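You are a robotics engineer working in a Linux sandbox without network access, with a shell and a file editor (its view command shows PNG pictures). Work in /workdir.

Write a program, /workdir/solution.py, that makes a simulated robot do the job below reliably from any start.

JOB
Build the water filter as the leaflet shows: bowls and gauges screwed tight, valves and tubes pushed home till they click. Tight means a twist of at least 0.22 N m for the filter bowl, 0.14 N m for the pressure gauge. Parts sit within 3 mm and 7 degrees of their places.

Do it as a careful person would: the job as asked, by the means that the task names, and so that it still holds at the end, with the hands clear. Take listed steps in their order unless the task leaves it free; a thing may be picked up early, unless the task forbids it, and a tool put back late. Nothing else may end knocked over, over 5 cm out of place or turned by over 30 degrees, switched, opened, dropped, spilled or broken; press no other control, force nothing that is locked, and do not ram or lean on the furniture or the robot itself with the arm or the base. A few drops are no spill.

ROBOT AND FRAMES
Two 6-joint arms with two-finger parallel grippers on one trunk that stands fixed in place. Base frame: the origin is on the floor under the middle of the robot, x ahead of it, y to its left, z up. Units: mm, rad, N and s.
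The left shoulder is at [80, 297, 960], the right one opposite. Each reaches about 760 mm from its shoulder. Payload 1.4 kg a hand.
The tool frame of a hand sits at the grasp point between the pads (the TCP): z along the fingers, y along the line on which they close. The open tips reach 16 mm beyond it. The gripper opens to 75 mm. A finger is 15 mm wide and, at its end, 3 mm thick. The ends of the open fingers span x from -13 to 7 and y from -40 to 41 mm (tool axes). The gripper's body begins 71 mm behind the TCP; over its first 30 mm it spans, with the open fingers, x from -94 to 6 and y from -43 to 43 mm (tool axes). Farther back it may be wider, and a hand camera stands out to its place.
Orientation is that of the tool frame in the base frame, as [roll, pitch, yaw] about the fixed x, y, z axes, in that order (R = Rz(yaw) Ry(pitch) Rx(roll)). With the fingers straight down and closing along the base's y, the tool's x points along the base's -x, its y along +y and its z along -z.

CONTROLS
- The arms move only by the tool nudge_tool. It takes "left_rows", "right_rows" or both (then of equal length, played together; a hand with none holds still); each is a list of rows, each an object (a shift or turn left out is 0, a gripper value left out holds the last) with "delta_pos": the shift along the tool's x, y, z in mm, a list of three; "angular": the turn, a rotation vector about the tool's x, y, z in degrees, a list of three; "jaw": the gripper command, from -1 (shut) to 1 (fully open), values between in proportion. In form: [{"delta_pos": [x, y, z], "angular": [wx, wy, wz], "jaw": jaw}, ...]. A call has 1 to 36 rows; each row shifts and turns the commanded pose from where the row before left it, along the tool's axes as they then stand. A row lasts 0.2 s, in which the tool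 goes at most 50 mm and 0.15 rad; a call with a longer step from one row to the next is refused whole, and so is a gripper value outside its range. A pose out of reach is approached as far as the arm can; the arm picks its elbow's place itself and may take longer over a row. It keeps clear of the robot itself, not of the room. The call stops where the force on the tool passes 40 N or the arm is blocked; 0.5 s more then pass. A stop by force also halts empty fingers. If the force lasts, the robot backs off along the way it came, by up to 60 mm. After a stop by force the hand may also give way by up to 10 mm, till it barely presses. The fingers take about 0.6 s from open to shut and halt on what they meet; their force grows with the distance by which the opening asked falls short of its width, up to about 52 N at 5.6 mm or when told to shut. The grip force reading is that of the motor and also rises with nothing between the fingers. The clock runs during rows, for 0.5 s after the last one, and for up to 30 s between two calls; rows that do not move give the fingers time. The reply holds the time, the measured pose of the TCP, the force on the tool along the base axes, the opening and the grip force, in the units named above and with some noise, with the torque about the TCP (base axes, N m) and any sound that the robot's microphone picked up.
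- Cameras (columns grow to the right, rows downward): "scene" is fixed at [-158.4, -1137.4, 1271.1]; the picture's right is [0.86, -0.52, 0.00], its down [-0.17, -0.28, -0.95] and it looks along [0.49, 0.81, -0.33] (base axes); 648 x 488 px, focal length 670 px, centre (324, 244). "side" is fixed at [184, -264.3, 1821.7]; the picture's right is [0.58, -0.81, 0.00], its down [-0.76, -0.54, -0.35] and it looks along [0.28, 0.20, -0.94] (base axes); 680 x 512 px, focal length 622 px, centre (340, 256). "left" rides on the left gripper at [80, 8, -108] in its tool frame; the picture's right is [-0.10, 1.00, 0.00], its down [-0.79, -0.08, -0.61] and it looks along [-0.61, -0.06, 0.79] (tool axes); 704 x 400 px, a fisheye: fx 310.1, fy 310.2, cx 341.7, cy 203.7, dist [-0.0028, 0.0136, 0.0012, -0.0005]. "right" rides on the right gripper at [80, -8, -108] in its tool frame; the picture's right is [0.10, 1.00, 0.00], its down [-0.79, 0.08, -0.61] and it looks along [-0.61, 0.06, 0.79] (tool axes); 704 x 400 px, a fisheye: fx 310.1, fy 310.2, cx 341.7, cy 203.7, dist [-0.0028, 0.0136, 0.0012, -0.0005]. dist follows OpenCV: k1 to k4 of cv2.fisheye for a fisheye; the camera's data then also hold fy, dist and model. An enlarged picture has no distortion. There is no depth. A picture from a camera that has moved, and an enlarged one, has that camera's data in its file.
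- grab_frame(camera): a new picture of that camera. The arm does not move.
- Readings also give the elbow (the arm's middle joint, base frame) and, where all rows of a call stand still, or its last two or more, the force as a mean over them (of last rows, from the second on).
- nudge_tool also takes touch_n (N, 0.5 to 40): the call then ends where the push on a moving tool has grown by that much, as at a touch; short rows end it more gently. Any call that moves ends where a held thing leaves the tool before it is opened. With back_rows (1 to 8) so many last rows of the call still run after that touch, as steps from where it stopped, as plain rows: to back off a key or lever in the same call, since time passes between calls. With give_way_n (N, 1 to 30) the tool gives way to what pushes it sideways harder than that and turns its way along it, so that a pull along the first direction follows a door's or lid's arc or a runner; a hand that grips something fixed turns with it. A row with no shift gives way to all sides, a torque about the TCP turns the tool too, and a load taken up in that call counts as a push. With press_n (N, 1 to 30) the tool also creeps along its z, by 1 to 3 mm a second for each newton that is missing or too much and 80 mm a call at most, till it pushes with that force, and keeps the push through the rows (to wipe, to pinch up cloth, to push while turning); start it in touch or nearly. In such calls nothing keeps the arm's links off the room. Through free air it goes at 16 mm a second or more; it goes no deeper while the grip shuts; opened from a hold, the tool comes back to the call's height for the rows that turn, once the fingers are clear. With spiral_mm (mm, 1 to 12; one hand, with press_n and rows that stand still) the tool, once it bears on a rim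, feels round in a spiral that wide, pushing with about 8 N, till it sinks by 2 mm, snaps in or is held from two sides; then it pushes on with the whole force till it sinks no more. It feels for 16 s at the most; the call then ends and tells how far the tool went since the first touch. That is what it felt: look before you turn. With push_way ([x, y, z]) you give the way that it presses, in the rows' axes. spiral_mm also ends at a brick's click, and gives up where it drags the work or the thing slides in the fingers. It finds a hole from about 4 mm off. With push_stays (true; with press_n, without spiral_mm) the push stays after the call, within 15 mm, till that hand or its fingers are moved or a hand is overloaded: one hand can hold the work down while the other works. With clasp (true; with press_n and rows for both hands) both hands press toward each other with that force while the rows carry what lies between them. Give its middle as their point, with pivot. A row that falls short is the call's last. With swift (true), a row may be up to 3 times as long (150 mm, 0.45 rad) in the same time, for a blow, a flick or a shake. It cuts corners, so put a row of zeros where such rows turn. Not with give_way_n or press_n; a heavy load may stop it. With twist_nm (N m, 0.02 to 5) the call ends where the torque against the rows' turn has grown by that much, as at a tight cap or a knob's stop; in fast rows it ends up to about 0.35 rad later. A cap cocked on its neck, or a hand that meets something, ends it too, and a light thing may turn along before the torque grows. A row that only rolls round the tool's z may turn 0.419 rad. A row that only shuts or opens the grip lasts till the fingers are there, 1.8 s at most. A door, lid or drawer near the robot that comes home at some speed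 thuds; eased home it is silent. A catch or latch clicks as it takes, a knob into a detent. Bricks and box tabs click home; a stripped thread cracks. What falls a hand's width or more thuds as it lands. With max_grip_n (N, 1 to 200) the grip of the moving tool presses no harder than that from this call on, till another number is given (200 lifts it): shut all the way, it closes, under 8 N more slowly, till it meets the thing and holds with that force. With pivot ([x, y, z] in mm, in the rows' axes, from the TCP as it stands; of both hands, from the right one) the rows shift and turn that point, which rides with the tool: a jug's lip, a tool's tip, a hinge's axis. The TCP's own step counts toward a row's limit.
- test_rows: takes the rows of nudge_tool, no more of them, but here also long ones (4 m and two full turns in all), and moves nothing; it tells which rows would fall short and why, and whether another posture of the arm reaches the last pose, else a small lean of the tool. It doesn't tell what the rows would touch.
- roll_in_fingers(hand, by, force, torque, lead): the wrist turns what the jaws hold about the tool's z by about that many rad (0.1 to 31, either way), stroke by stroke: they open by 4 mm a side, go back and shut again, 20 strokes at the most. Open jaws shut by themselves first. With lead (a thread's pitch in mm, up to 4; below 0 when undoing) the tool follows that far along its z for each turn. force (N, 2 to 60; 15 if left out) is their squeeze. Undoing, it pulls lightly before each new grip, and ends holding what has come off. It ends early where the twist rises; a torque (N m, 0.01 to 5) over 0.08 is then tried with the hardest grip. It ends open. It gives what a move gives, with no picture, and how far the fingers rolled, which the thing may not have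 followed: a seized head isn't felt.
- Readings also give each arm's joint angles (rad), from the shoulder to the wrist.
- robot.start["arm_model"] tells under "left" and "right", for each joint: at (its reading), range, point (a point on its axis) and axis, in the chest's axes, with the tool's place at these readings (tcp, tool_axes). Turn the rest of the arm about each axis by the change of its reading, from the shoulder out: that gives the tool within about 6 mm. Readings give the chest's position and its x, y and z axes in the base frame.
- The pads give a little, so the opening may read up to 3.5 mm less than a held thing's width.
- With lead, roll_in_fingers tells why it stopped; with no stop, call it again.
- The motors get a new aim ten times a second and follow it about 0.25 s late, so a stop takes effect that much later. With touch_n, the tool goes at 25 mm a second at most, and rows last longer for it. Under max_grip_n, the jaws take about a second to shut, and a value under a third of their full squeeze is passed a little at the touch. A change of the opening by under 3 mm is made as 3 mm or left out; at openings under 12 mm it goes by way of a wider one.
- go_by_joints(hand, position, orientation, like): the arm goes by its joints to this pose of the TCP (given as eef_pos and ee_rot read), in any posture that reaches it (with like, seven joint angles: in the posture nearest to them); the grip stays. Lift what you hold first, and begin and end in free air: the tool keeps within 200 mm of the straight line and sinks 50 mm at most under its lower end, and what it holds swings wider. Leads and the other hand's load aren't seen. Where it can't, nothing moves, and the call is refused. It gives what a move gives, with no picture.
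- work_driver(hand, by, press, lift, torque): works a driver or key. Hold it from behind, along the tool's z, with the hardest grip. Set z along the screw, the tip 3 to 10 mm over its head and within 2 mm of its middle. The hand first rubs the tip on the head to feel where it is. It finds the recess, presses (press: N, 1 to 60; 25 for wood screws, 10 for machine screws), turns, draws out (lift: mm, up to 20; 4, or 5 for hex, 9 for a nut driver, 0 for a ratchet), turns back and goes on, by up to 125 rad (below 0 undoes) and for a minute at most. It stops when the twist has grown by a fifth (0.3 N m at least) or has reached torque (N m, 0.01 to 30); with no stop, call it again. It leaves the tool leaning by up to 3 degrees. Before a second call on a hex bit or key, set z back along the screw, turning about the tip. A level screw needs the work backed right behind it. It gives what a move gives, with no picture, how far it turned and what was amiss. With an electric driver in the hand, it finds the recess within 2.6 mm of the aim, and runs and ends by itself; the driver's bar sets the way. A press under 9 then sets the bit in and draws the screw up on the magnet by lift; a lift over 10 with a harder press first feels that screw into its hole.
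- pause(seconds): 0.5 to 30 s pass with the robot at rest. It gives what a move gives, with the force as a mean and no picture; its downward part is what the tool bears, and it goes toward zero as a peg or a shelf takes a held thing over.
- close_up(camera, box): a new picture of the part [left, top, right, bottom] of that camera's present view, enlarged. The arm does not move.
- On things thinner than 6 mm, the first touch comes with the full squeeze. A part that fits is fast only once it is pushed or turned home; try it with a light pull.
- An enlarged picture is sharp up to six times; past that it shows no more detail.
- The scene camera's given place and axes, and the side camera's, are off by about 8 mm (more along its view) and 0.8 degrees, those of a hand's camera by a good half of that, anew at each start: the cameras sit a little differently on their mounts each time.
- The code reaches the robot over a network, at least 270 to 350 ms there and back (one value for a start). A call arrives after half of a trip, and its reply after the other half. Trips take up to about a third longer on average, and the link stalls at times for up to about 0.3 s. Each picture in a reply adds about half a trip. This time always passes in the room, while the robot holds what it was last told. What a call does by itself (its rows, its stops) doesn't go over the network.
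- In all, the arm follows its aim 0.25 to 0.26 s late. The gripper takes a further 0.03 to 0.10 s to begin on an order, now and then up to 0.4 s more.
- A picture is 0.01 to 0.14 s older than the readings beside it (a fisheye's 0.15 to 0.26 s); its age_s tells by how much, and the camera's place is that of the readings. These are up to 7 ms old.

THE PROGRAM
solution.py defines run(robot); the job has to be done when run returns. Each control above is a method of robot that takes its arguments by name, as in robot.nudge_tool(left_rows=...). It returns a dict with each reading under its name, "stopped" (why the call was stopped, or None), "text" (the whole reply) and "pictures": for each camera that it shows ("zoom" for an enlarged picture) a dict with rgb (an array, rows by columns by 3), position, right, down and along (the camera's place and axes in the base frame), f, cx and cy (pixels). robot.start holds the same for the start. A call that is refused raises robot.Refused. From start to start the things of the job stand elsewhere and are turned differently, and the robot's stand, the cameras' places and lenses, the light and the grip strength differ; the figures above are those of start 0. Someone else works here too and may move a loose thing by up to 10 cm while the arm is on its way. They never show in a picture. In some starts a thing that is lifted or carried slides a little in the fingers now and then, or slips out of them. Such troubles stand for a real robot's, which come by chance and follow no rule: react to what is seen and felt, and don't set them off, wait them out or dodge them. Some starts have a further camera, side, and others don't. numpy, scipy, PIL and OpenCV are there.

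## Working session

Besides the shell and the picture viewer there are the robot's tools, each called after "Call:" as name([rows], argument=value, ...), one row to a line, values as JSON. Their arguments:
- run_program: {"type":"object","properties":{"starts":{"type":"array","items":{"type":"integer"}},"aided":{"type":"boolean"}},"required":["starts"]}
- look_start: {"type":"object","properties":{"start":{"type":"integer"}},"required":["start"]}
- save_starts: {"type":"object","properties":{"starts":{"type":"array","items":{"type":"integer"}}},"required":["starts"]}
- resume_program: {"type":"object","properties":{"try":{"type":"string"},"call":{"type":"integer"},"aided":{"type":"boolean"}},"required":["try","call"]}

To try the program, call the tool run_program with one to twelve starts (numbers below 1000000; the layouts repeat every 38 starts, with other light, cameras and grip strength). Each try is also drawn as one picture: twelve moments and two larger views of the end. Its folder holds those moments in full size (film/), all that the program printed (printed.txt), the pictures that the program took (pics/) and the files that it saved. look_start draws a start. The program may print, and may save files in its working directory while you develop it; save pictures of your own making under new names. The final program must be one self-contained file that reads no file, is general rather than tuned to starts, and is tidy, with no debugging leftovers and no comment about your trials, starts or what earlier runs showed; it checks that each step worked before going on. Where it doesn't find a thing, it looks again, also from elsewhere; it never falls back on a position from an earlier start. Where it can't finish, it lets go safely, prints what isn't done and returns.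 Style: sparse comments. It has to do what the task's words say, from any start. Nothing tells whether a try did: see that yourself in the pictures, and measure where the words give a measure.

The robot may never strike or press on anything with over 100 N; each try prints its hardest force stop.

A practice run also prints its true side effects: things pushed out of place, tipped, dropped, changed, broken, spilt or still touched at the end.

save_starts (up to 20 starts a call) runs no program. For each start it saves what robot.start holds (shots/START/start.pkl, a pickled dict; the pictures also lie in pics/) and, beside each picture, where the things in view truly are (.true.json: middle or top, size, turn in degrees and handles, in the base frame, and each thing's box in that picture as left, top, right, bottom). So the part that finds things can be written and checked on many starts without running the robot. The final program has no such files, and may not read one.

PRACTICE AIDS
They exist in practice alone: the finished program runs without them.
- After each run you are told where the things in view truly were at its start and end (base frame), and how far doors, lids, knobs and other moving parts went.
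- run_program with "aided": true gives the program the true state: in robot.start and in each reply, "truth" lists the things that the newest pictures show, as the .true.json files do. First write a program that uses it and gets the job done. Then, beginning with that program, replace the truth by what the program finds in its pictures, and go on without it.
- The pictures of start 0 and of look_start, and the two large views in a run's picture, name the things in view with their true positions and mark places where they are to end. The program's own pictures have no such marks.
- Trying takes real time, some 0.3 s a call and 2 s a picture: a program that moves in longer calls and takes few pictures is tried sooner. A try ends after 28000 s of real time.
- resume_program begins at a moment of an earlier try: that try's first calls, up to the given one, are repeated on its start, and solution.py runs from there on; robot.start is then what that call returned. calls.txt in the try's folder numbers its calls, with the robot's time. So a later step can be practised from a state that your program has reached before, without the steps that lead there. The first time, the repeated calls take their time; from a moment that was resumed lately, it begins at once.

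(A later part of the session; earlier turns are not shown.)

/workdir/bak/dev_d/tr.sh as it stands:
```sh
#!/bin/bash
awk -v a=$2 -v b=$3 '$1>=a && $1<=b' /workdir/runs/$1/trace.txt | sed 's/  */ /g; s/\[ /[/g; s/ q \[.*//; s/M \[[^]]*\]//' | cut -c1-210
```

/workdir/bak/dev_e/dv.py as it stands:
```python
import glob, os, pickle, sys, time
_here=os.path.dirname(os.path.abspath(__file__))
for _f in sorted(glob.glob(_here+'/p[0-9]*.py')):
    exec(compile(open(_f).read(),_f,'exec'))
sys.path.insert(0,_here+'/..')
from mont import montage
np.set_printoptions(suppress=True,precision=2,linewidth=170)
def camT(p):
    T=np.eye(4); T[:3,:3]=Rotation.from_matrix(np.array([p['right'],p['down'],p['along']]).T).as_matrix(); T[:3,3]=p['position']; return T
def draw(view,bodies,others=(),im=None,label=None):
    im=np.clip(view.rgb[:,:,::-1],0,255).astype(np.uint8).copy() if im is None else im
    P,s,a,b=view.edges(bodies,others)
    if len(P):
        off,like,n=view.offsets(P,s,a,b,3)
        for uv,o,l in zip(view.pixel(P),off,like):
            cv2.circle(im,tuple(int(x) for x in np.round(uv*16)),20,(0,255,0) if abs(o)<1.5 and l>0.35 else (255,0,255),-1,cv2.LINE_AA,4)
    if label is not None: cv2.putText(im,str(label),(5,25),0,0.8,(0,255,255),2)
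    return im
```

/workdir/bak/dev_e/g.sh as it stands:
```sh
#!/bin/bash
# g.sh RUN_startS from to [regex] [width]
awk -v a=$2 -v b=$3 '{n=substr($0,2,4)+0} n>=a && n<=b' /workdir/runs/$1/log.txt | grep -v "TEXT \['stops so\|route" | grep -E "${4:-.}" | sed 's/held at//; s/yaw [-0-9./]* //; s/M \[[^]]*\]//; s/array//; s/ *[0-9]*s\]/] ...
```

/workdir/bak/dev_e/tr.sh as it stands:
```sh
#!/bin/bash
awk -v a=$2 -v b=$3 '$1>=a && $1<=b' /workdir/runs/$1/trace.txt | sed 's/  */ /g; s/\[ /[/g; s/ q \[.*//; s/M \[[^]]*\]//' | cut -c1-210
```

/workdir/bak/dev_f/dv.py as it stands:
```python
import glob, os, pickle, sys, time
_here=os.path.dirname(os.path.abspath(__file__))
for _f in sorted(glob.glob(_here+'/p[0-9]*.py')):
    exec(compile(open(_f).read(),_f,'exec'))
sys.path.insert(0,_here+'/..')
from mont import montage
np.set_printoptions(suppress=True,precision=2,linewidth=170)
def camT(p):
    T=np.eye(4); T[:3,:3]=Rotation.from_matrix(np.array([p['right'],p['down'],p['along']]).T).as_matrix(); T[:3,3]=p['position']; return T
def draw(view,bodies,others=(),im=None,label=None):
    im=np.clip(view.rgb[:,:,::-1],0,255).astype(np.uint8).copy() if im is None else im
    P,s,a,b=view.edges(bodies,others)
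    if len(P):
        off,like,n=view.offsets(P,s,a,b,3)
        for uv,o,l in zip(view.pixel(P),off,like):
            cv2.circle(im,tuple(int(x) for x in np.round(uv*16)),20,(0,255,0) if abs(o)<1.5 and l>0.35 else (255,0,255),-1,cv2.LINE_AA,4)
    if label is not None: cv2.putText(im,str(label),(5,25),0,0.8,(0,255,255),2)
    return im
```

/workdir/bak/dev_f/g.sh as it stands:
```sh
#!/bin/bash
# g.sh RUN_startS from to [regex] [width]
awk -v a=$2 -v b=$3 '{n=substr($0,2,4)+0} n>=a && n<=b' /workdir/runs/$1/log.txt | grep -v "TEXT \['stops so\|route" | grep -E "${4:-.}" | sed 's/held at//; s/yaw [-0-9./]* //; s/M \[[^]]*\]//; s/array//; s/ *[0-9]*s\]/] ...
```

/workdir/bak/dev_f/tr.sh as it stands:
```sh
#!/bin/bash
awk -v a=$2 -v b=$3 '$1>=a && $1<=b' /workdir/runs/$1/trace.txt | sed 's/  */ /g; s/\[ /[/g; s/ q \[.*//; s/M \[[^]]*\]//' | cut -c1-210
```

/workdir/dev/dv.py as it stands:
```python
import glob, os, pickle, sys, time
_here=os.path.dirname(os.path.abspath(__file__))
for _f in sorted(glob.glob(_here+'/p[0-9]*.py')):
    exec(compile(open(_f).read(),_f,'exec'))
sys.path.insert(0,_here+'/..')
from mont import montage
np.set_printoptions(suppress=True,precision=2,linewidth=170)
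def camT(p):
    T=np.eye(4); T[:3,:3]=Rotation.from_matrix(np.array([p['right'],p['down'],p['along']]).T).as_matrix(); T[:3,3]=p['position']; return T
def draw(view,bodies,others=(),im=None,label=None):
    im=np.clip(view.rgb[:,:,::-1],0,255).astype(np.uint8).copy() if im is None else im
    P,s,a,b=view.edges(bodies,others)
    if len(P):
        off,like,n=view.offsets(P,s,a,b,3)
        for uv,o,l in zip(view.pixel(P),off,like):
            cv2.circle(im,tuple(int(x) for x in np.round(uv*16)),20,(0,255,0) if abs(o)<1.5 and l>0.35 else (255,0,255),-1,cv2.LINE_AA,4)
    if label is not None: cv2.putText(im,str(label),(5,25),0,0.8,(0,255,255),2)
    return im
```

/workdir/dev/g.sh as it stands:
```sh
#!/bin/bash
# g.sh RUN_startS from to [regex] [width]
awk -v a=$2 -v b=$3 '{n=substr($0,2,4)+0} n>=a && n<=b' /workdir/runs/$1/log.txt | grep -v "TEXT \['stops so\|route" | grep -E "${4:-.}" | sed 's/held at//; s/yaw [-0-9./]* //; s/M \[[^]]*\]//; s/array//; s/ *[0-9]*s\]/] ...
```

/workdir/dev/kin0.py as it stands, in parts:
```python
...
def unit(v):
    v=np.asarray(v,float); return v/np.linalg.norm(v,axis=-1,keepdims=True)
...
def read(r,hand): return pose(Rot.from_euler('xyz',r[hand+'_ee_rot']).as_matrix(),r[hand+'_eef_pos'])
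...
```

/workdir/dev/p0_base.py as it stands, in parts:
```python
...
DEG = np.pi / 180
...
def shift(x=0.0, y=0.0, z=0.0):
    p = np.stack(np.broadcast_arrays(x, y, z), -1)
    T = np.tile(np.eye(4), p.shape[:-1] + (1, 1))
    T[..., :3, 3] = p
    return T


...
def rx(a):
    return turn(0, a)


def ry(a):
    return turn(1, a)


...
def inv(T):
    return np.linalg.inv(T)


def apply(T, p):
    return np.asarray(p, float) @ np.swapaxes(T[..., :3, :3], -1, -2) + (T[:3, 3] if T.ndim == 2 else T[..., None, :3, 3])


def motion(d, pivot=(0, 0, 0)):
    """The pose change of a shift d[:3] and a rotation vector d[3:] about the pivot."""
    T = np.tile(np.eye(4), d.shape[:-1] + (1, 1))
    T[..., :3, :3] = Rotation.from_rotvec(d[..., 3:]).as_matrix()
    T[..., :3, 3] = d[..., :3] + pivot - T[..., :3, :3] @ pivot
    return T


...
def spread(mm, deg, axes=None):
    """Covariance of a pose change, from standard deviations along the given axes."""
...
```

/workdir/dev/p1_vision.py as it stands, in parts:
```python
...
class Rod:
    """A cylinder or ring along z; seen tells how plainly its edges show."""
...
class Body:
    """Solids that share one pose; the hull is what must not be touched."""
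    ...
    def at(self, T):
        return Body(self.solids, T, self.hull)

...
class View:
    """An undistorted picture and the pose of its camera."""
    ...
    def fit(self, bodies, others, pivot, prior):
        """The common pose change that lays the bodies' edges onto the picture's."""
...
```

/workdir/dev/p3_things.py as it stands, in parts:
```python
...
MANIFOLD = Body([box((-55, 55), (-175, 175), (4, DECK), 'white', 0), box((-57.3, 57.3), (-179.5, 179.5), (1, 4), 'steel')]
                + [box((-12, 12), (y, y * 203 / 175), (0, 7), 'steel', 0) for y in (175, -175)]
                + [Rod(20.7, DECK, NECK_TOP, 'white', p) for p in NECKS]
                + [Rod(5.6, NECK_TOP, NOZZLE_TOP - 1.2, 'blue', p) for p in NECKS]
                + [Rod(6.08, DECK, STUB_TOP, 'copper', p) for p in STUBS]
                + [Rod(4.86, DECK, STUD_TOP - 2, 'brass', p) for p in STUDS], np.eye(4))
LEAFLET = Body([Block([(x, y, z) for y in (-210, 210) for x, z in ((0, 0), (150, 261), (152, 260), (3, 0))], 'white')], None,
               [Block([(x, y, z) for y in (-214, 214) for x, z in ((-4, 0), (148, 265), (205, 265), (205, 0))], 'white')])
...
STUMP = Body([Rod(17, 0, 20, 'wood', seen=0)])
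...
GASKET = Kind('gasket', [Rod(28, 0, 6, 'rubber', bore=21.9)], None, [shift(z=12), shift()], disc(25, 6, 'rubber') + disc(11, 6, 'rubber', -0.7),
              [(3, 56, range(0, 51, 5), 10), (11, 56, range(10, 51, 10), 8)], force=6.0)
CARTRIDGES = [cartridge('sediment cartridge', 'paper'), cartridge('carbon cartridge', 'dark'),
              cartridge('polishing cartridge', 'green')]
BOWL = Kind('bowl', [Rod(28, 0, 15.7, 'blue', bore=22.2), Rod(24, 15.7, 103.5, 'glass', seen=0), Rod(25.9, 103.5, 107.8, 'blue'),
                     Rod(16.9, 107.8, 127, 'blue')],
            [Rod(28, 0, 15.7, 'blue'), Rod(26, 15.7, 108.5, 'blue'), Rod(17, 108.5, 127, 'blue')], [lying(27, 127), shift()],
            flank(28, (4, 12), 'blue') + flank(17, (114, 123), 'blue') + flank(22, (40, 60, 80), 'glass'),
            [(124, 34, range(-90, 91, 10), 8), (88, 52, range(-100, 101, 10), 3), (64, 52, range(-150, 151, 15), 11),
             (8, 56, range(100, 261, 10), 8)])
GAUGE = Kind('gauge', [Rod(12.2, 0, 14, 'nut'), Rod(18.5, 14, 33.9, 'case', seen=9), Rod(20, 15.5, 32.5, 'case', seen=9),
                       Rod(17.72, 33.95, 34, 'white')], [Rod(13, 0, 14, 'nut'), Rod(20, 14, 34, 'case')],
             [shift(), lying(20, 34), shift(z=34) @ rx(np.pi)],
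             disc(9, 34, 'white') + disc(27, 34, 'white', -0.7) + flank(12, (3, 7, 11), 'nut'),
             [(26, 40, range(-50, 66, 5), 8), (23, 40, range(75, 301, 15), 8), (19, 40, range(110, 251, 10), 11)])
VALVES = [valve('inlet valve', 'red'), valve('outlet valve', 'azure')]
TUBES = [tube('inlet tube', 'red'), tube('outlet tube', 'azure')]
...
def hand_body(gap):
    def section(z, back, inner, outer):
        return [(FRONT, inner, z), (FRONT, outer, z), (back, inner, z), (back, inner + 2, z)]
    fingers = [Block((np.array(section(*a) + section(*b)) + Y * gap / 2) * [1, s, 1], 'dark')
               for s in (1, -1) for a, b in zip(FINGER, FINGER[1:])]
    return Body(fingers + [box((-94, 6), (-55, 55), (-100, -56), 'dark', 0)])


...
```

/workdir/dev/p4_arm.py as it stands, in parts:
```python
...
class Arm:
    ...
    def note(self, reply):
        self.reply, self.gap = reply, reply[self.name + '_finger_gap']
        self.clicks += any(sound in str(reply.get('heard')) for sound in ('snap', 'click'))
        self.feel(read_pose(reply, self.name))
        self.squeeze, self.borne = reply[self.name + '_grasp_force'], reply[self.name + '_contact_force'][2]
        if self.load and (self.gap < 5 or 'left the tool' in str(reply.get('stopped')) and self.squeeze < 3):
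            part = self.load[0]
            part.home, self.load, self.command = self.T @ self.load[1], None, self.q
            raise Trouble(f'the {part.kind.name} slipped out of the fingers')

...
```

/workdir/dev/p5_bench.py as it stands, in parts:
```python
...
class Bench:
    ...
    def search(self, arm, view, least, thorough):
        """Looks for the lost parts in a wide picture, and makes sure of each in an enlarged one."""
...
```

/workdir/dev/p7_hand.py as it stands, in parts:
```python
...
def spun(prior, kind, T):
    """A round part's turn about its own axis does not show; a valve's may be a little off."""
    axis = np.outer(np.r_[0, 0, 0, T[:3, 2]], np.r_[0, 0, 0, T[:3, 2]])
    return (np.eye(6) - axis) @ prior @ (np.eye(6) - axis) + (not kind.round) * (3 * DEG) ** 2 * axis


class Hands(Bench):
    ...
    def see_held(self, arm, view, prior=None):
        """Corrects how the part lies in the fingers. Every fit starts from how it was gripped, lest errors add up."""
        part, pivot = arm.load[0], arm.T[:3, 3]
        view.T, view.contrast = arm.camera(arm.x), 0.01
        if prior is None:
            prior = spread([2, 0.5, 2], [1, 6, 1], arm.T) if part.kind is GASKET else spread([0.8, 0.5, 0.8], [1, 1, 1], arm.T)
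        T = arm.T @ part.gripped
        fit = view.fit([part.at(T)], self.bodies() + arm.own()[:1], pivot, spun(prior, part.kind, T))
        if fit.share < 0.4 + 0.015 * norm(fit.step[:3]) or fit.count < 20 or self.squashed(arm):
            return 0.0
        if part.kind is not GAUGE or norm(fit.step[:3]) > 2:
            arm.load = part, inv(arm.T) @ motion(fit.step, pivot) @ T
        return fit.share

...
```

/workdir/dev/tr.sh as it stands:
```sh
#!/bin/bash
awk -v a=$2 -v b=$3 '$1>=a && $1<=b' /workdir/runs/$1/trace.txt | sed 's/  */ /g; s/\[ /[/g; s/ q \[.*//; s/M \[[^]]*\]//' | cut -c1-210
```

```bash
cd /workdir; cat dev/show.py | head -40; cat > /tmp/tb.py <<'E'
import sys; sys.path.insert(0,'/workdir/dev')
from dv import *
import glob,pickle,re
def load(f):
    m=pickle.load(open(f,'rb')); pic=dict(m['pic'],rgb=cv2.imdecode(m['jpg'],1)[:,:,::-1]); return m,View(pic,m['T1'],m['balance'])
KINDS={k.name:k for k in [GASKET,BOWL,GAUGE,*CARTRIDGES,*VALVES,*TUBES]}
cases=[]
for d in sorted(glob.glob('/workdir/runs/059*')):
    name=None
    for l in open(d+'/log.txt'):
        m=re.search(r'plan ([a-z ]*) at',l)
        if m: name=m.group(1); n=0
        if ' peck ' in l or 'TROUBLE' in l: name=None
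        m=re.search(r'^\[ *(\d+).*see_held ([\d.]+) held at \[([^]]*)\] lean \[([^]]*)\]',l)
        if m and name and 'tube' in name:
            p=np.array(m.group(3).split(),float)
            if abs(p[0]+33)<15: cases.append((d,int(m.group(1)),name,p,np.array(m.group(4).split(),float)))
cases=list({(c[0],c[1]):c for c in cases}.values())
out=[]
for d,n,name,p,lean in cases:
    m,v=load(f'{d}/rec/{n:04d}.pkl'); v.contrast=0.01
    others=[MANIFOLD,LEAFLET.at(shift(85))]+[KINDS[k].at(T) for k,T,_ in m['parts'] if T is not None]+[hand_body(m['gap']).at(m['tool'])]
    T=shift(*p)@ry(lean[0]*DEG)@rx(-lean[1]*DEG)
    t=[t for t in m['truth'] if name in t['name']]
    if not t: continue
    c=np.array(t[0]['centre'])-m['M']; row=[]
    for cutz in (0,0.5):
        body=Body([Rod(6.3,cutz,75-cutz,'red' if 'inlet' in name else 'azure')],T)
        pivot=m['tool'][:3,3]
        F=v.fit([body],others,pivot,spun(spread([4,1,4],[1.2,4,1.2],m['tool']),TUBES[0],T))
        e=apply(motion(F.step,pivot)@T,[0,0,37.5])-c; s=unit(c-v.T[:3,3])
        sd=np.sqrt(np.diag(inv(F.info+inv(spread(20,20)))))
        row+=[e@s]
    print(d[-3:],n,name[:3],'old %.1f'%((apply(T,[0,0,37.5])-c)@s),np.round(row,1),F.count,round(F.share,2),'sd',(sd/[1,1,1,DEG,DEG,DEG]).round(1)[:5])
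    out.append([(apply(T,[0,0,37.5])-c)@s]+row)
print(np.mean(out,0),np.std(out,0))
E
OMP_NUM_THREADS=1 python3 /tmp/tb.py | tail -45
```

```text
import sys,pickle,glob,cv2,numpy as np
sys.path.insert(0,'/workdir')
from mont import montage
# show.py RUN cols scale ids...   (an id picks the last picture at or before that call; suffix r = raw)
def load(f):
    d=pickle.load(open(f,'rb')); d['pic']['rgb']=cv2.imdecode(d['jpg'],1)[:,:,::-1].copy(); return d
def files(run): return sorted(glob.glob(glob.glob(f'/workdir/runs/{run}*')[0]+'/rec/*.pkl'))
if __name__=='__main__':
    ims=[]
    for a in sys.argv[4:]:
        run,a=a.split(':') if ':' in a else (sys.argv[1],a)
        f=[f for f in files(run) if int(f[-8:-4])<=int(a.rstrip('r'))][-1]; d=load(f)
        im=np.clip(d['pic']['rgb']*np.float32(d['balance'])*1.15,0,255).astype(np.uint8)[:,:,::-1].copy()
        if not a.endswith('r'):
            best={}
            for x in d['fits']:
                if x[0] not in best or x[1]>best[x[0]][1] or x[0]=='manifold': best[x[0]]=x
            for k,(name,share,count,uv,ok) in enumerate(best.values()):
                for p,o in zip(uv,ok): cv2.circle(im,tuple(int(x) for x in np.round(p*16)),22,(0,255,0) if o else (255,0,255),-1,cv2.LINE_AA,4)
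                cv2.putText(im,f'{name} {share:.2f} {count}',(5,55+22*k),0,0.65,(0,255,255),2)
        cv2.putText(im,f'{d["n"]} {d["hand"]}',(5,28),0,0.9,(0,255,255),2); ims.append(im)
    montage(ims,int(sys.argv[2]),'/tmp/m.png',float(sys.argv[3]))
114 1324 out old 7.1 [7.2 7. ] 15 1.0 sd [ 1.7  2.2  5.8 14.9 17.8]
114 1325 out old 7.2 [7.4 7.3] 13 1.0 sd [ 1.7  2.3  6.1 15.7 18.4]
114 1326 out old 7.2 [7.3 7.2] 15 1.0 sd [ 1.7  2.3  6.4 15.7 18. ]
114 1327 out old 7.2 [7.6 7.3] 13 1.0 sd [ 1.7  2.2  5.7 15.4 18.1]
114 1328 out old 7.2 [7.  7.2] 15 1.0 sd [ 1.7  2.2  5.8 14.8 17.8]
114 1329 out old 7.3 [7.6 7.4] 12 1.0 sd [ 1.7  2.3  6.1 15.6 18.2]
114 1330 out old 7.3 [7.5 7.4] 15 1.0 sd [ 1.7  2.2  5.9 14.9 17.8]
114 1331 out old 7.4 [7.6 7.5] 13 1.0 sd [ 1.7  2.3  6.1 15.6 18.3]
114 1332 out old 7.4 [7.6 7.5] 15 1.0 sd [ 1.7  2.2  5.9 14.9 17.9]
115 1477 inl old 2.4 [2.2 0.8] 65 0.88 sd [1.2 2.8 0.8 0.7 2.4]
115 1479 inl old 2.3 [2.  0.4] 60 0.95 sd [1.7 3.3 1.1 1.  3.8]
115 1522 out old 2.9 [6.2 6. ] 73 0.92 sd [2.  0.8 0.8 0.9 1.2]
115 1524 out old 2.1 [4.9 4.6] 45 0.88 sd [3.8 1.4 1.3 1.9 5.2]
117 1156 inl old 3.8 [4.8 3.8] 69 0.95 sd [1.5 1.8 0.3 1.7 1.4]
117 1158 inl old 3.7 [5.8 5.6] 47 0.96 sd [3.2 3.8 0.7 3.9 3.2]
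117 1198 out old 0.6 [0.1 0. ] 57 0.97 sd [1.2 0.2 1.1 0.3 0.9]
117 1200 out old 0.9 [0.9 0.6] 38 0.93 sd [2.8 0.5 2.4 0.6 3.7]
119 1172 inl old 1.1 [1.1 3.3] 64 0.85 sd [1.3 1.4 0.3 1.8 1.5]
119 1174 inl old 1.7 [3.6 2.8] 56 1.0 sd [2.9 3.3 0.8 4.3 3.9]
119 1199 out old 2.0 [1.9 1.7] 67 0.86 sd [1.6 0.5 0.9 0.3 0.9]
119 1201 out old 1.6 [1.6 1.6] 48 0.96 sd [2.8 1.  1.6 1.2 3.3]
120 1199 inl old 4.8 [4.6 3.7] 70 0.92 sd [2.2 0.3 0.3 0.2 1.8]
120 1201 inl old 2.8 [2.4 2.3] 52 0.88 sd [3.7 0.2 0.6 0.4 4.6]
120 1202 inl old 2.7 [2.2 2. ] 46 0.9 sd [4.2 0.5 0.6 0.5 5.2]
120 1236 out old 1.6 [1.6 1.3] 57 0.85 sd [1.8 0.4 1.  0.3 1. ]
120 1238 out old 2.0 [2.4 2.2] 44 0.98 sd [4.  0.5 2.1 0.6 4.9]
121 1466 inl old 3.4 [3.4 2.9] 70 0.92 sd [1.9 0.7 0.3 0.6 1.5]
121 1468 inl old 2.9 [2.9 2.8] 48 0.92 sd [3.4 1.2 0.7 1.5 4.2]
121 1495 out old 1.3 [1.6 1.1] 61 0.88 sd [1.5 0.2 0.9 0.4 0.8]
121 1497 out old 1.3 [1.9 1.8] 47 0.94 sd [3.4 0.3 2.  0.5 4.3]
122 1423 inl old 3.8 [3.5 3.1] 74 0.92 sd [1.9 0.7 0.4 0.5 1.4]
122 1425 inl old 4.0 [3.9 3.6] 57 0.9 sd [3.4 1.1 0.7 1.3 4.1]
122 1480 inl old 4.9 [6.3 5.2] 69 0.95 sd [1.8 2.  0.4 1.7 1.5]
122 1482 inl old 4.3 [7.3 7.1] 50 0.94 sd [3.3 3.7 1.1 3.  2.8]
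122 1509 out old 1.6 [1.7 1.4] 66 0.94 sd [1.6 0.2 1.  0.4 1. ]
122 1511 out old 1.8 [2.4 2.1] 45 1.0 sd [2.3 0.4 1.4 0.5 2.5]
123 1239 inl old 1.1 [ 1.2 -0.3] 71 0.87 sd [1.5 1.7 0.4 2.3 2. ]
123 1241 inl old 2.7 [3.4 3.4] 61 0.91 sd [2.8 3.  0.7 3.9 3.6]
123 1268 out old 2.1 [2.3 1.8] 69 0.88 sd [1.6 0.5 0.9 0.3 0.9]
123 1270 out old 1.5 [1.9 1.5] 40 0.95 sd [4.  1.2 2.2 1.7 5.4]
125 1490 inl old 2.5 [2.4 0.8] 69 0.92 sd [1.9 2.1 0.9 2.3 2. ]
125 1492 inl old 2.9 [3.5 3.7] 51 0.91 sd [3.8 3.8 2.  4.9 4.3]
125 1525 out old 1.5 [4.2 3.7] 71 0.88 sd [1.8 0.3 0.7 0.9 1. ]
125 1527 out old 1.2 [1.6 1.5] 47 0.92 sd [3.4 0.7 1.1 0.9 3.5]
[3.43 3.89 3.56] [2.22 2.41 2.54]
```

```bash
cd /workdir; cat > /tmp/tb2.py <<'E'
exec(open('/tmp/tb.py').read().split('out=[]')[0])
RS=(6.3,6.2,6.1,6.0)
out=[]
for d,n,name,p,lean in cases:
    if d.endswith('114') and n>1300: continue
    m,v=load(f'{d}/rec/{n:04d}.pkl'); v.contrast=0.01
    others=[MANIFOLD,LEAFLET.at(shift(85))]+[KINDS[k].at(T) for k,T,_ in m['parts'] if T is not None]+[hand_body(m['gap']).at(m['tool'])]
    T=shift(*p)@ry(lean[0]*DEG)@rx(-lean[1]*DEG)
    t=[t for t in m['truth'] if name in t['name']]
    if not t: continue
    c=np.array(t[0]['centre'])-m['M']+[0.4,0,0.5]; row=[]
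    for r in RS:
        body=Body([Rod(r,0,75,'red' if 'inlet' in name else 'azure')],T)
        pivot=m['tool'][:3,3]
        F=v.fit([body],others,pivot,spun(spread([8,1,8],[1.2,2,1.2],m['tool']),TUBES[0],T))
        e=apply(motion(F.step,pivot)@T,[0,0,37.5])-c; s=unit(c-v.T[:3,3])
        row+=[e@s]
    out.append(['inlet' in name,(apply(T,[0,0,37.5])-c)@s]+row)
out=np.array(out)
for k in (1,0): print('held',k,out[out[:,0]==k].mean(0).round(2),out[out[:,0]==k].std(0).round(2))
out=[]
for d in sorted(glob.glob('/workdir/runs/059*')):
    last=None
    for l in open(d+'/log.txt'):
        m=re.search(r'^\[ *(\d+).*see ((in|out)let tube) True \(array\(\[([^]]*)\]',l)
        if m: last=m
        if ' grip ' in l and 'gap 1' in l and last and int(l[1:5])-int(last.group(1))<10:
            name=last.group(2); p=np.array(last.group(4).split(','),float); m,v=load(f'{d}/rec/{int(last.group(1)):04d}.pkl'); last=None
            t=[t for t in m['truth'] if name in t['name']]
            if not t or p[2]<39: continue
            c=np.array(t[0]['centre'])-m['M']+[0.4,0,0.5]; T=shift(*p)@shift(z=-37.5); s=unit(c-v.T[:3,3]); row=[]
            others=[MANIFOLD,STUMP.at(shift(*p[:2]))]+[KINDS[k].at(T) for k,T,_ in m['parts'] if T is not None and k!=name]+[hand_body(m['gap']).at(m['tool'])]
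            for r in RS:
                body=Body([Rod(r,0,75,'red' if 'inlet' in name else 'azure')],T)
                F=v.fit([body],others,p,spread([5,5,5],[.5,.5,.01]))
                row.append((apply(motion(F.step,p)@T,[0,0,37.5])-c)@s)
            out.append(['inlet' in name,(p-c)@s]+row)
out=np.array(out)
for k in (1,0): print('standing',k,out[out[:,0]==k].mean(0).round(2),out[out[:,0]==k].std(0).round(2))
E
OMP_NUM_THREADS=1 python3 /tmp/tb2.py; python3 dev/show.py 059_start122 3 0.6 1413 1425 1482
```

```text
held 1 [1.   2.83 3.48 2.54 1.49 0.46] [0.   1.1  1.9  1.69 1.74 1.92]
held 0 [ 0.    1.66  2.64  0.55 -1.19 -2.79] [0.   0.49 1.79 1.01 1.16 1.15]
standing 1 [ 1.    1.61  1.55 -0.89 -3.21 -5.69] [0.   0.77 0.79 0.82 0.83 0.85]
standing 0 [ 0.    1.61  2.03 -0.4  -2.87 -5.31] [0.   0.68 0.77 0.71 0.65 0.63]
```

View /tmp/m.png

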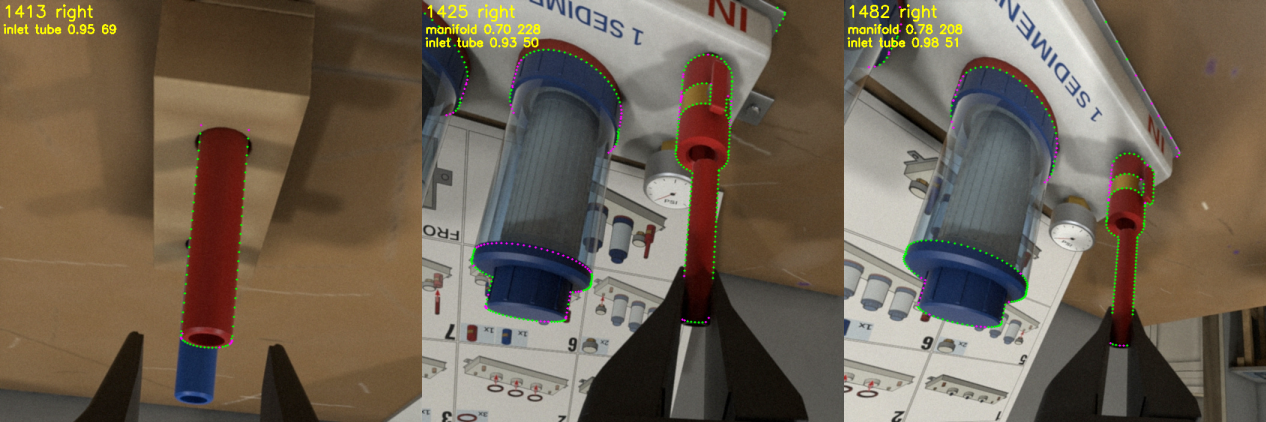

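```bash
cd /workdir; dev/g.sh 059_start114 1305 1370 | grep -v "see [a-z ]*False" | cut -c1-140; python3 - <<'E'
import pickle,glob
for n in range(1316,1326):
    for f in glob.glob(f'/workdir/runs/059_start114/rec/{n:04d}.pkl'):
        print(n,[(x[0],round(x[1],2),x[2]) for x in pickle.load(open(f,'rb'))['fits']])
E
grep -n "leaflet" runs/059_start114/log.txt | cut -c1-150; dev/tr.sh 059_start114 1332 1345 | cut -c1-170
```

```text
[1306] see outlet tube True (([ -14.9, -365.6, 40.9]), 'err [ 2.1 -0.6 -0.1] tilt 0.2/0')
[1308] see outlet tube True (([ -14.6, -366.7, 41. ]), 'err [ 2.4 -1.7 0. ] tilt 0.3/0')
[1309] see outlet tube True (([ -14.6, -366.7, 41. ]), 'err [ 2.4 -1.7 0. ] tilt 0.3/0')
[1314] grip F [-7.3 2.4 1.6] gap 11.3 grip 52.4
[1316] see_held 0.8095238095238095 [ -17.8 -365.6 29.9] lean [ 1.2 -0.2] err [ 2. -1.7 0.4] tilt 1.3/1
[1316] see_held 0.8253968253968254 [ -17.8 -365.6 30. ] lean [ 1.3 -0.1] err [ 2. -1.7 0.5] tilt 1.3/1
[1318] see_held 0.6304347826086957 [ -33. -149.3 114. ] lean [ 0.4 -0. ] err [ 2.3 -1.3 -1.5] tilt 0.4/0
[1318] see_held 0.6222222222222222 [ -33. -149.3 113.9] lean [ 0.4 -0.1] err [ 2.3 -1.3 -1.6] tilt 0.4/0
[1320] see_held 0.0 [ -33. -147. 87.3] lean [0. 0.1] err [ 1. 0. -1.2] tilt 0.1/1
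[1321] see_held 0.0 [ -33. -147. 87.3] lean [0. 0.1] err [ 1. 0. -1.2] tilt 0.1/1
[1321] see_held 0.66 [ -28.9 -170.2 87.7] lean [-3.2 17. ] err [ 3.1 -12.1 -2.6] tilt 17.6/1
[1323] see_held 0.0 [ -33.5 -146.6 88.4] lean [-0.2 0.6] err [ 3.4 -11.2 -6.1] tilt 0.6/17
[1324] see_held 0.0 [ -33.5 -146.6 88.4] lean [-0.2 0.6] err [ 3.4 -11.2 -6.1] tilt 0.6/17
[1324] see_held 0.0 [ -33.5 -146.6 88.4] lean [-0.2 0.6] err [ 3.4 -11.2 -6.1] tilt 0.6/17
[1325] see_held 0.0 [ -33.5 -146.6 88.3] lean [-0.2 0.6] err [ 3.4 -11.2 -6.2] tilt 0.7/17
[1326] see_held 0.0 [ -33.5 -146.6 88.3] lean [-0.2 0.6] err [ 3.4 -11.2 -6.2] tilt 0.7/17
[1326] see_held 0.0 [ -33.5 -146.6 88.3] lean [-0.2 0.6] err [ 3.4 -11.2 -6.2] tilt 0.7/17
[1327] see_held 0.0 [ -33.5 -146.6 88.4] lean [-0.2 0.7] err [ 3.4 -11.1 -6.1] tilt 0.7/17
[1328] see_held 0.0 [ -33.5 -146.6 88.4] lean [-0.2 0.7] err [ 3.4 -11.1 -6.1] tilt 0.7/17
[1328] see_held 0.0 [ -33.5 -146.6 88.4] lean [-0.2 0.7] err [ 3.4 -11.1 -6.1] tilt 0.7/17
[1329] see_held 0.0 [ -33.5 -146.6 88.3] lean [-0.2 0.7] err [ 3.3 -11.1 -6.2] tilt 0.7/17
[1330] see_held 0.0 [ -33.5 -146.6 88.3] lean [-0.2 0.7] err [ 3.3 -11.1 -6.2] tilt 0.7/17
[1330] see_held 0.0 [ -33.5 -146.6 88.3] lean [-0.2 0.7] err [ 3.3 -11.1 -6.2] tilt 0.7/17
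[1331] see_held 0.0 [ -33.5 -146.6 88.2] lean [-0.2 0.7] err [ 3.3 -11.1 -6.3] tilt 0.7/17
[1332] see_held 0.0 [ -33.5 -146.6 88.2] lean [-0.2 0.7] err [ 3.3 -11.1 -6.3] tilt 0.7/17
[1332] see_held 0.0 [ -33.5 -146.6 88.2] lean [-0.2 0.7] err [ 3.3 -11.1 -6.3] tilt 0.7/17
[1332] TROUBLE Trouble the part could not be lined up
[1338] see_held 0.5178571428571429 [ 76.1 -272.4 31.2] lean [-1.3 0.7] err [-3.8 7.1 -6.4] tilt 1.5/17
[1338] see_held 0.5517241379310345 [ 76.1 -272.4 32.9] lean [-1. 0.5] err [-3.6 6.9 -4.6] tilt 1.1/17
[1341] lower to -3.0 got [-0.4 0.4 -4.2] F [2.9 0.8 1.3] gap 11.3 grip 51.7
[1344] put outlet tube [ 73.1 -269.6 37.5]
[1346] plan outlet tube at [ 73. -270. 38.] c3.5 right h62 t30 120 seat 0.4s
[1367] see outlet tube True (([ 60.4, -253.3, 5.8]), 'err [ 1.4 -1.3 -0.2] tilt 89.9/90')
[1367] TROUBLE Trouble no outlet tube can be taken
[1369] ABORT
[1369] TROUBLE Abort 
1316 [('outlet tube', np.float64(0.81), 51), ('outlet tube', np.float64(0.83), 52)]
1318 [('outlet tube', np.float64(0.63), 29), ('outlet tube', np.float64(0.62), 28)]
1320 [('manifold', np.float64(0.65), 188), ('outlet tube', np.float64(0.61), 11)]
1321 [('outlet tube', np.float64(0.78), 18), ('outlet tube', np.float64(0.66), 33)]
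1323 [('manifold', np.float64(0.54), 95), ('outlet tube', np.float64(1.0), 11)]
1324 [('outlet tube', np.float64(0.93), 14), ('outlet tube', np.float64(1.0), 15)]
1325 [('manifold', np.float64(0.55), 98), ('outlet tube', np.float64(1.0), 11)]
1333 l relax<back_off<withdraw 2 at [-333.8 469. 356. ] moved [-1.5 -0.8 -0.2 -0.1 0.2 0.4] short [1.4 0.9 0.2 0.1 -0.2 -0.4] F [1.1 1.5 3.3]  gap 39.4 grip 0.0 room 25.0
1334 r relax<withdraw<attempt 2 at [-34.8 -143.4 154.5] moved [-0.4 -0.1 -2. 0. 0.2 0. ] short [0.4 0.1 2. -0. -0.2 -0. ] F [5.9 0.7 0.3]  gap 11.3 grip 51.9 room 25.0
1335 r follow<line<lift 6 at [-35. -144. 181.3] moved [-0.2 -0.6 26.8 0. 0.4 -0.1] short [-1.2 0.3 3.9 -0.1 0.1 0.1] F [1.4 0.2 -3.1]  gap 11.3 grip 52.3 room 25.0
1337 r follow<travel<bring 59 at [76. -273.1 99.4] moved [111. -129.1 -81.9 -0. 0.7 -150.4] short [-2.5 -1.8 -1.7 -1.2 0.7 0.3] F [-9.1 -2.7 0.8]  gap 11.3 grip 52.3 room
1339 r follow<line<settle 6 at [76.6 -271.2 77.9] moved [0.6 1.9 -21.5 0.4 0.8 0.2] short [-0.4 0.8 -3.1 0.8 0.1 0. ] F [-2.2 -0.5 2.1]  gap 11.3 grip 51.8 room 17.7
1340 r hop<settle<put_down 9 at [75.3 -270.9 76.2] moved [0.9 0.8 -7.8 0.2 -0.2 0. ] short [0.3 0.9 -2.4 0.4 -0.1 0.1] F [-4.2 -1.3 1.8]  gap 11.3 grip 52.2 room 17.3
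1341 r follow<line<lower 6 at [74.4 -271.1 64. ] moved [-0.9 -0.2 -12.2 0.1 0.1 0.1] short [1.3 1.2 -0.1 -0. -0.4 0.2] F [2.9 0.8 1.3]  gap 11.3 grip 51.7 room 8.7
1342 r relax<let_go<put_down 2 at [74.6 -271.1 64.2] moved [0.2 -0. 0.2 -0. 0. -0.1] short [-0.2 0.1 -0.1 0. -0. 0.1] F [-0.1 -0.3 0.2]  gap 11.3 grip 51.6 room 8.8
1343 r relax<let_go<put_down 2 at [72.3 -271.4 61.4] moved [-2.3 -0.3 -2.8 -0.1 0.4 0.1] short [2.1 -0.2 2.3 0.1 -0.4 -0.1] F [-3.8 -0.6 1.1]  gap 25.2 grip 0.1 room 6.5
1344 r follow<line<let_go 8 at [60.2 -256.2 102.6] moved [-12.1 15.3 41.2 0.2 0.3 -0.1] short [-1.2 -0.7 3.5 -0.5 -0.2 -0.5] F [-2.1 -1. -2.4]  gap 25.2 grip 0.0 room 25.
1345 r relax<back_off<withdraw 2 at [58.1 -256.7 99.6] moved [-2.1 -0.5 -3. -0.1 0.5 0. ] short [2.2 0.7 3.2 0.1 -0.5 -0. ] F [-1.4 -0.2 -2.1]  gap 25.2 grip 0.0 room 25.
```

```bash
cd /workdir; python3 - <<'E'
import pickle,glob
for d in sorted(glob.glob('/workdir/runs/059*')):
    last=None; out=[]
    for f in sorted(glob.glob(d+'/rec/*.pkl')):
        m=pickle.load(open(f,'rb'))
        for t in m['truth'] or []:
            if 'leaf' in t['name'] or 'manif' in t['name'] or 'rack' in t['name']:
                k=(t['name'],tuple(t['centre']),t['yaw'])
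                if k!=last: out.append((m['n'],k)); last=k
    print(d[-3:],out[:8])
print(set(t['name'] for t in m['truth']))
E
grep -c NUDGED runs/059*/log.txt
```

```text
114 [(5, ('leaflet', (738.0, -8.0, 873.0), -89.0))]
115 [(5, ('leaflet', (754.0, 85.0, 873.0), -90.0))]
117 [(5, ('leaflet', (704.0, -15.0, 873.0), -90.0))]
118 [(5, ('leaflet', (704.0, -115.0, 873.0), -90.0))]
119 [(5, ('leaflet', (754.0, 35.0, 873.0), -90.0))]
120 [(5, ('leaflet', (744.0, -96.0, 873.0), -90.0))]
121 [(5, ('leaflet', (749.0, -129.0, 873.0), -89.0))]
122 [(5, ('leaflet', (754.0, -115.0, 873.0), -90.0))]
123 [(5, ('leaflet', (754.0, 35.0, 873.0), -90.0))]
125 [(5, ('leaflet', (741.0, 85.0, 873.0), -91.0))]
{'inlet valve', 'inlet tube', 'outlet tube', 'carbon cartridge', 'filter bowl', 'leaflet', 'sediment cartridge', 'pressure gauge', 'outlet valve', 'bowl gasket', 'polishing cartridge'}
runs/059_start114/log.txt:1
runs/059_start115/log.txt:2
runs/059_start117/log.txt:0
runs/059_start118/log.txt:0
runs/059_start119/log.txt:1
runs/059_start120/log.txt:3
runs/059_start121/log.txt:2
runs/059_start122/log.txt:7
runs/059_start123/log.txt:0
runs/059_start125/log.txt:3
```

View /workdir/runs/059_start114/film.png

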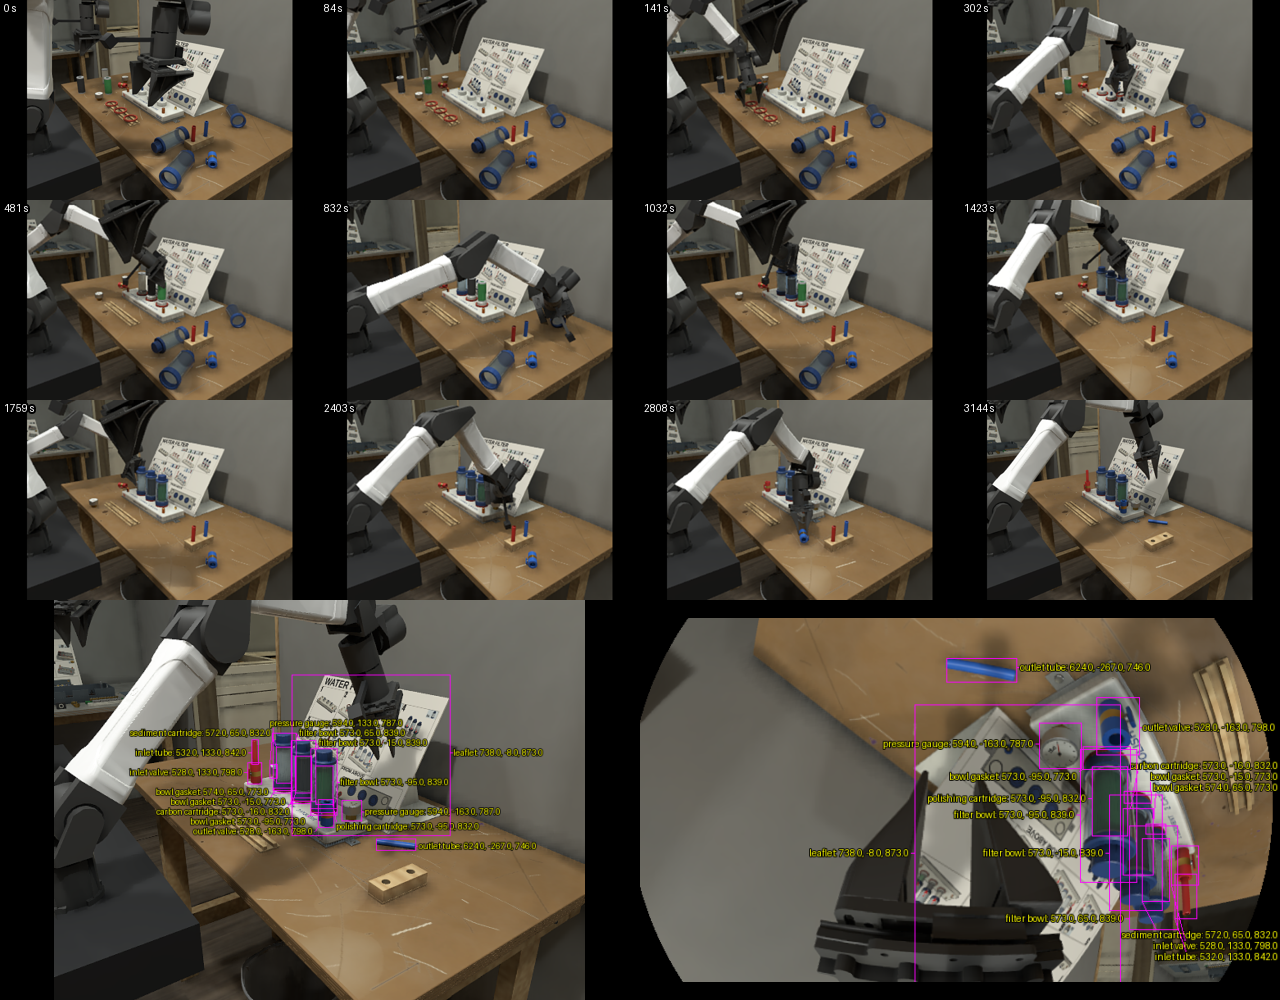

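```bash
cd /workdir; python3 - <<'E'
import json,glob
for s in sorted(glob.glob('shots/*'),key=lambda s:int(s.split('/')[1])):
    o=set()
    for f in glob.glob(s+'/pics/*true.json'):
        t=json.load(open(f))
        for x in (t if isinstance(t,list) else t.get('things',t)):
            if 'leaf' in x['name']: o.add((tuple(x.get('middle',x.get('centre'))),x.get('yaw',x.get('turn'))))
    print(s,int(s.split('/')[1])%38,o)
E
```

```text
shots/0 0 set()
shots/1 1 set()
shots/2 2 set()
shots/3 3 set()
shots/4 4 set()
shots/5 5 set()
shots/6 6 set()
shots/7 7 set()
shots/8 8 set()
shots/9 9 set()
shots/10 10 set()
shots/11 11 set()
```

```bash
cd /workdir; python3 - <<'E'
import pickle,glob
for d in sorted(glob.glob('/workdir/runs/*'),key=lambda d:(int(d.split('start')[1])%38,d)):
    s=int(d.split('start')[1])
    if s%38 not in (0,6,7,11): continue
    fs=sorted(glob.glob(d+'/rec/*.pkl'))
    if not fs or int(fs[0][-8:-4])>8: continue
    for f in fs[:4]:
        m=pickle.load(open(f,'rb'))
        t=[t for t in m.get('truth') or [] if 'leaf' in t['name']]
        if t: print(d[14:],s%38,m['n'],t[0]['centre'],t[0]['yaw']); break
E
head -8 runs/059_start114/calls.txt; dev/tr.sh 059_start114 1 5
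```

```text
1 3.1 s nudge_tool
2 6.0 s nudge_tool
3 6.3 s close_up
4 10.4 s nudge_tool
5 10.8 s close_up
6 16.0 s nudge_tool
7 16.3 s close_up
8 20.8 s nudge_tool
1 r follow<travel<use 12 at [-307.9 -457.4 363.4] moved [-52.5 -37.7 120.5 -10.3 -27.3 -41.1] short [-0.2 -0.5 -0.6 0.3 0. -0.6] F [1.9 -0.9 2.7]  gap 75.1 grip 0.1 room 25.0
2 l follow<travel<calibrate 10 at [-295.6 186.2 345. ] moved [-93.6 -20. 102. -6.2 -20.9 -30.5] short [-0.9 1.7 -0.6 0.2 0.1 -0.5] F [2.5 -1.9 1.7]  gap 75.1 grip 0.0 room 25.0
4 l follow<travel<face 14 at [-38.9 57.8 204.1] moved [271.4 -154. -136.8 -23.8 4.9 63.6] short [0.6 -2.9 -1.3 -0.8 0. 0.7] F [-7.3 4.2 -2.6]  gap 75.1 grip 0.0 room 25.0Traceback (most recent call last):
  File "<stdin>", line 6, in <module>
ValueError: invalid literal for int() with base 10: '/000'
```

```bash
cd /workdir; for d in runs/04[5-9]* runs/05[0-9]*; do f=$d/log.txt; [ -f $f ] || continue; n=$(tail -1 $f | cut -c2-5); first=$(head -1 $f | cut -c2-5); g=$(grep -c "\] plan .*" $f); t=$(grep -E "TROUBLE.*(slipped|has slid)" $f | sed 's/ *[0-9]*s\] TROUBLE Trouble the//; s/ out of the fingers//; s/ in the fingers//; s/\[ *//' | tr '\n' ';'); [ $first -lt 60 ] && echo "${d:5} n=$n plans=$g $t"; done
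```

```text
045_start42 n=   1 plans=0 
046_start38 n=1041 plans=3 
046_start39 n= 931 plans=8 339 gasket slipped;
046_start40 n= 973 plans=3 
046_start41 n= 985 plans=7 
046_start42 n=1082 plans=4 
046_start44 n=1836 plans=11 
046_start45 n=1123 plans=4 
046_start46 n=1120 plans=3 
047_start38 n=1705 plans=19 315 gasket slipped;345 gasket slipped;515 gasket slipped;786 gasket slipped;913 gasket slipped;1045 gasket slipped;1175 gasket slipped;1310 gasket slipped;1433 gasket slipped;1569 gasket slipped;1701 gasket slipped;
047_start39 n=1888 plans=15 232 gasket slipped;371 gasket slipped;600 gasket slipped;732 gasket slipped;972 gasket slipped;1107 gasket slipped;1345 gasket slipped;1471 gasket slipped;1610 gasket slipped;1748 gasket slipped;1883 gasket slipped;
047_start40 n=1106 plans=12 
047_start41 n=3254 plans=18 275 gasket slipped;730 gasket slipped;849 gasket slipped;976 gasket slipped;1127 gasket slipped;1360 gasket slipped;1504 gasket slipped;1742 gasket slipped;1880 gasket slipped;2115 gasket slipped;2262 gasket slipped;2494 gasket slipped;2638 gasket slipped;2873 gasket slipped;3013 gasket slipped;3250 gasket slipped;
047_start42 n=1677 plans=19 158 gasket slipped;330 gasket slipped;663 gasket slipped;1137 gasket slipped;1173 gasket slipped;1348 gasket slipped;1523 gasket slipped;
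047_start44 n=1890 plans=12 242 gasket slipped;479 gasket slipped;712 gasket slipped;943 gasket slipped;1172 gasket slipped;1402 gasket slipped;1640 gasket slipped;1886 gasket slipped;
047_start45 n=2711 plans=21 800 gasket slipped;1034 gasket slipped;1325 gasket slipped;1740 gasket slipped;2164 gasket slipped;2524 gasket slipped;
047_start46 n=1488 plans=15 153 gasket slipped;333 gasket slipped;449 gasket slipped;577 gasket slipped;709 gasket slipped;984 gasket slipped;1117 gasket slipped;1249 gasket slipped;1382 gasket slipped;1418 gasket slipped;1453 gasket slipped;1484 gasket slipped;
047_start47 n=1455 plans=14 309 gasket slipped;707 gasket slipped;847 gasket slipped;980 gasket slipped;1121 gasket slipped;1252 gasket slipped;
047_start48 n=1270 plans=10 245 gasket slipped;522 gasket slipped;647 gasket slipped;787 gasket slipped;927 gasket slipped;1064 gasket slipped;
049_start38 n= 493 plans=3 
049_start39 n= 398 plans=3 
049_start40 n=1740 plans=22 
049_start41 n= 774 plans=7 185 gasket slipped;370 gasket slipped;771 gasket slipped;
049_start42 n=1622 plans=21 259 gasket slipped;
049_start44 n=1562 plans=18 101 gasket slipped;228 gasket slipped;261 gasket slipped;300 gasket slipped;
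049_start45 n=1734 plans=19 646 bowl slipped;
049_start46 n=1664 plans=15 884 bowl slipped;1442 gauge slipped;
049_start47 n= 601 plans=3 
049_start48 n=1571 plans=23 
054_start38 n= 176 plans=4 104 gasket slipped;
054_start41 n= 151 plans=3 
055_start44 n=1333 plans=23 80 gasket slipped;154 gasket slipped;180 gasket slipped;204 gasket slipped;
055_start46 n=1296 plans=20 
055_start76 n=1628 plans=27 76 gasket slipped;
055_start77 n=1371 plans=21 
055_start78 n=1164 plans=20 596 gauge has slid;
055_start79 n= 681 plans=16 515 bowl slipped;
055_start80 n= 448 plans=4 143 gasket slipped;
055_start81 n= 913 plans=13 890 gauge slipped;
055_start83 n=1363 plans=22 235 gasket slipped;
055_start85 n=1255 plans=22 
056_start114 n= 204 plans=3 
056_start115 n= 546 plans=6 
056_start116 n= 342 plans=4 
056_start117 n= 327 plans=4 
056_start118 n= 189 plans=3 
056_start119 n= 518 plans=6 
056_start120 n= 529 plans=8 78 gasket slipped;100 gasket slipped;396 gasket slipped;418 gasket slipped;
056_start121 n= 486 plans=6 
056_start122 n= 972 plans=11 
056_start123 n= 358 plans=5 71 gasket slipped;109 gasket slipped;179 gasket slipped;
056_start124 n= 275 plans=3 
056_start125 n= 248 plans=4 102 gasket slipped;
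059_start114 n=1369 plans=22 
059_start115 n=1538 plans=23 
059_start117 n=1212 plans=21 
059_start118 n= 518 plans=10 
059_start119 n=1215 plans=20 
059_start120 n=1252 plans=18 
059_start121 n=1509 plans=24 708 gauge slipped;
059_start122 n=1550 plans=25 
059_start123 n=1285 plans=19 
059_start125 n=1539 plans=27 1009 gauge slipped;1084 gauge has slid;bash: [: -lt: unary operator expected
bash: [: -lt: unary operator expected
bash: [: -lt: unary operator expected
bash: [: -lt: unary operator expected
```

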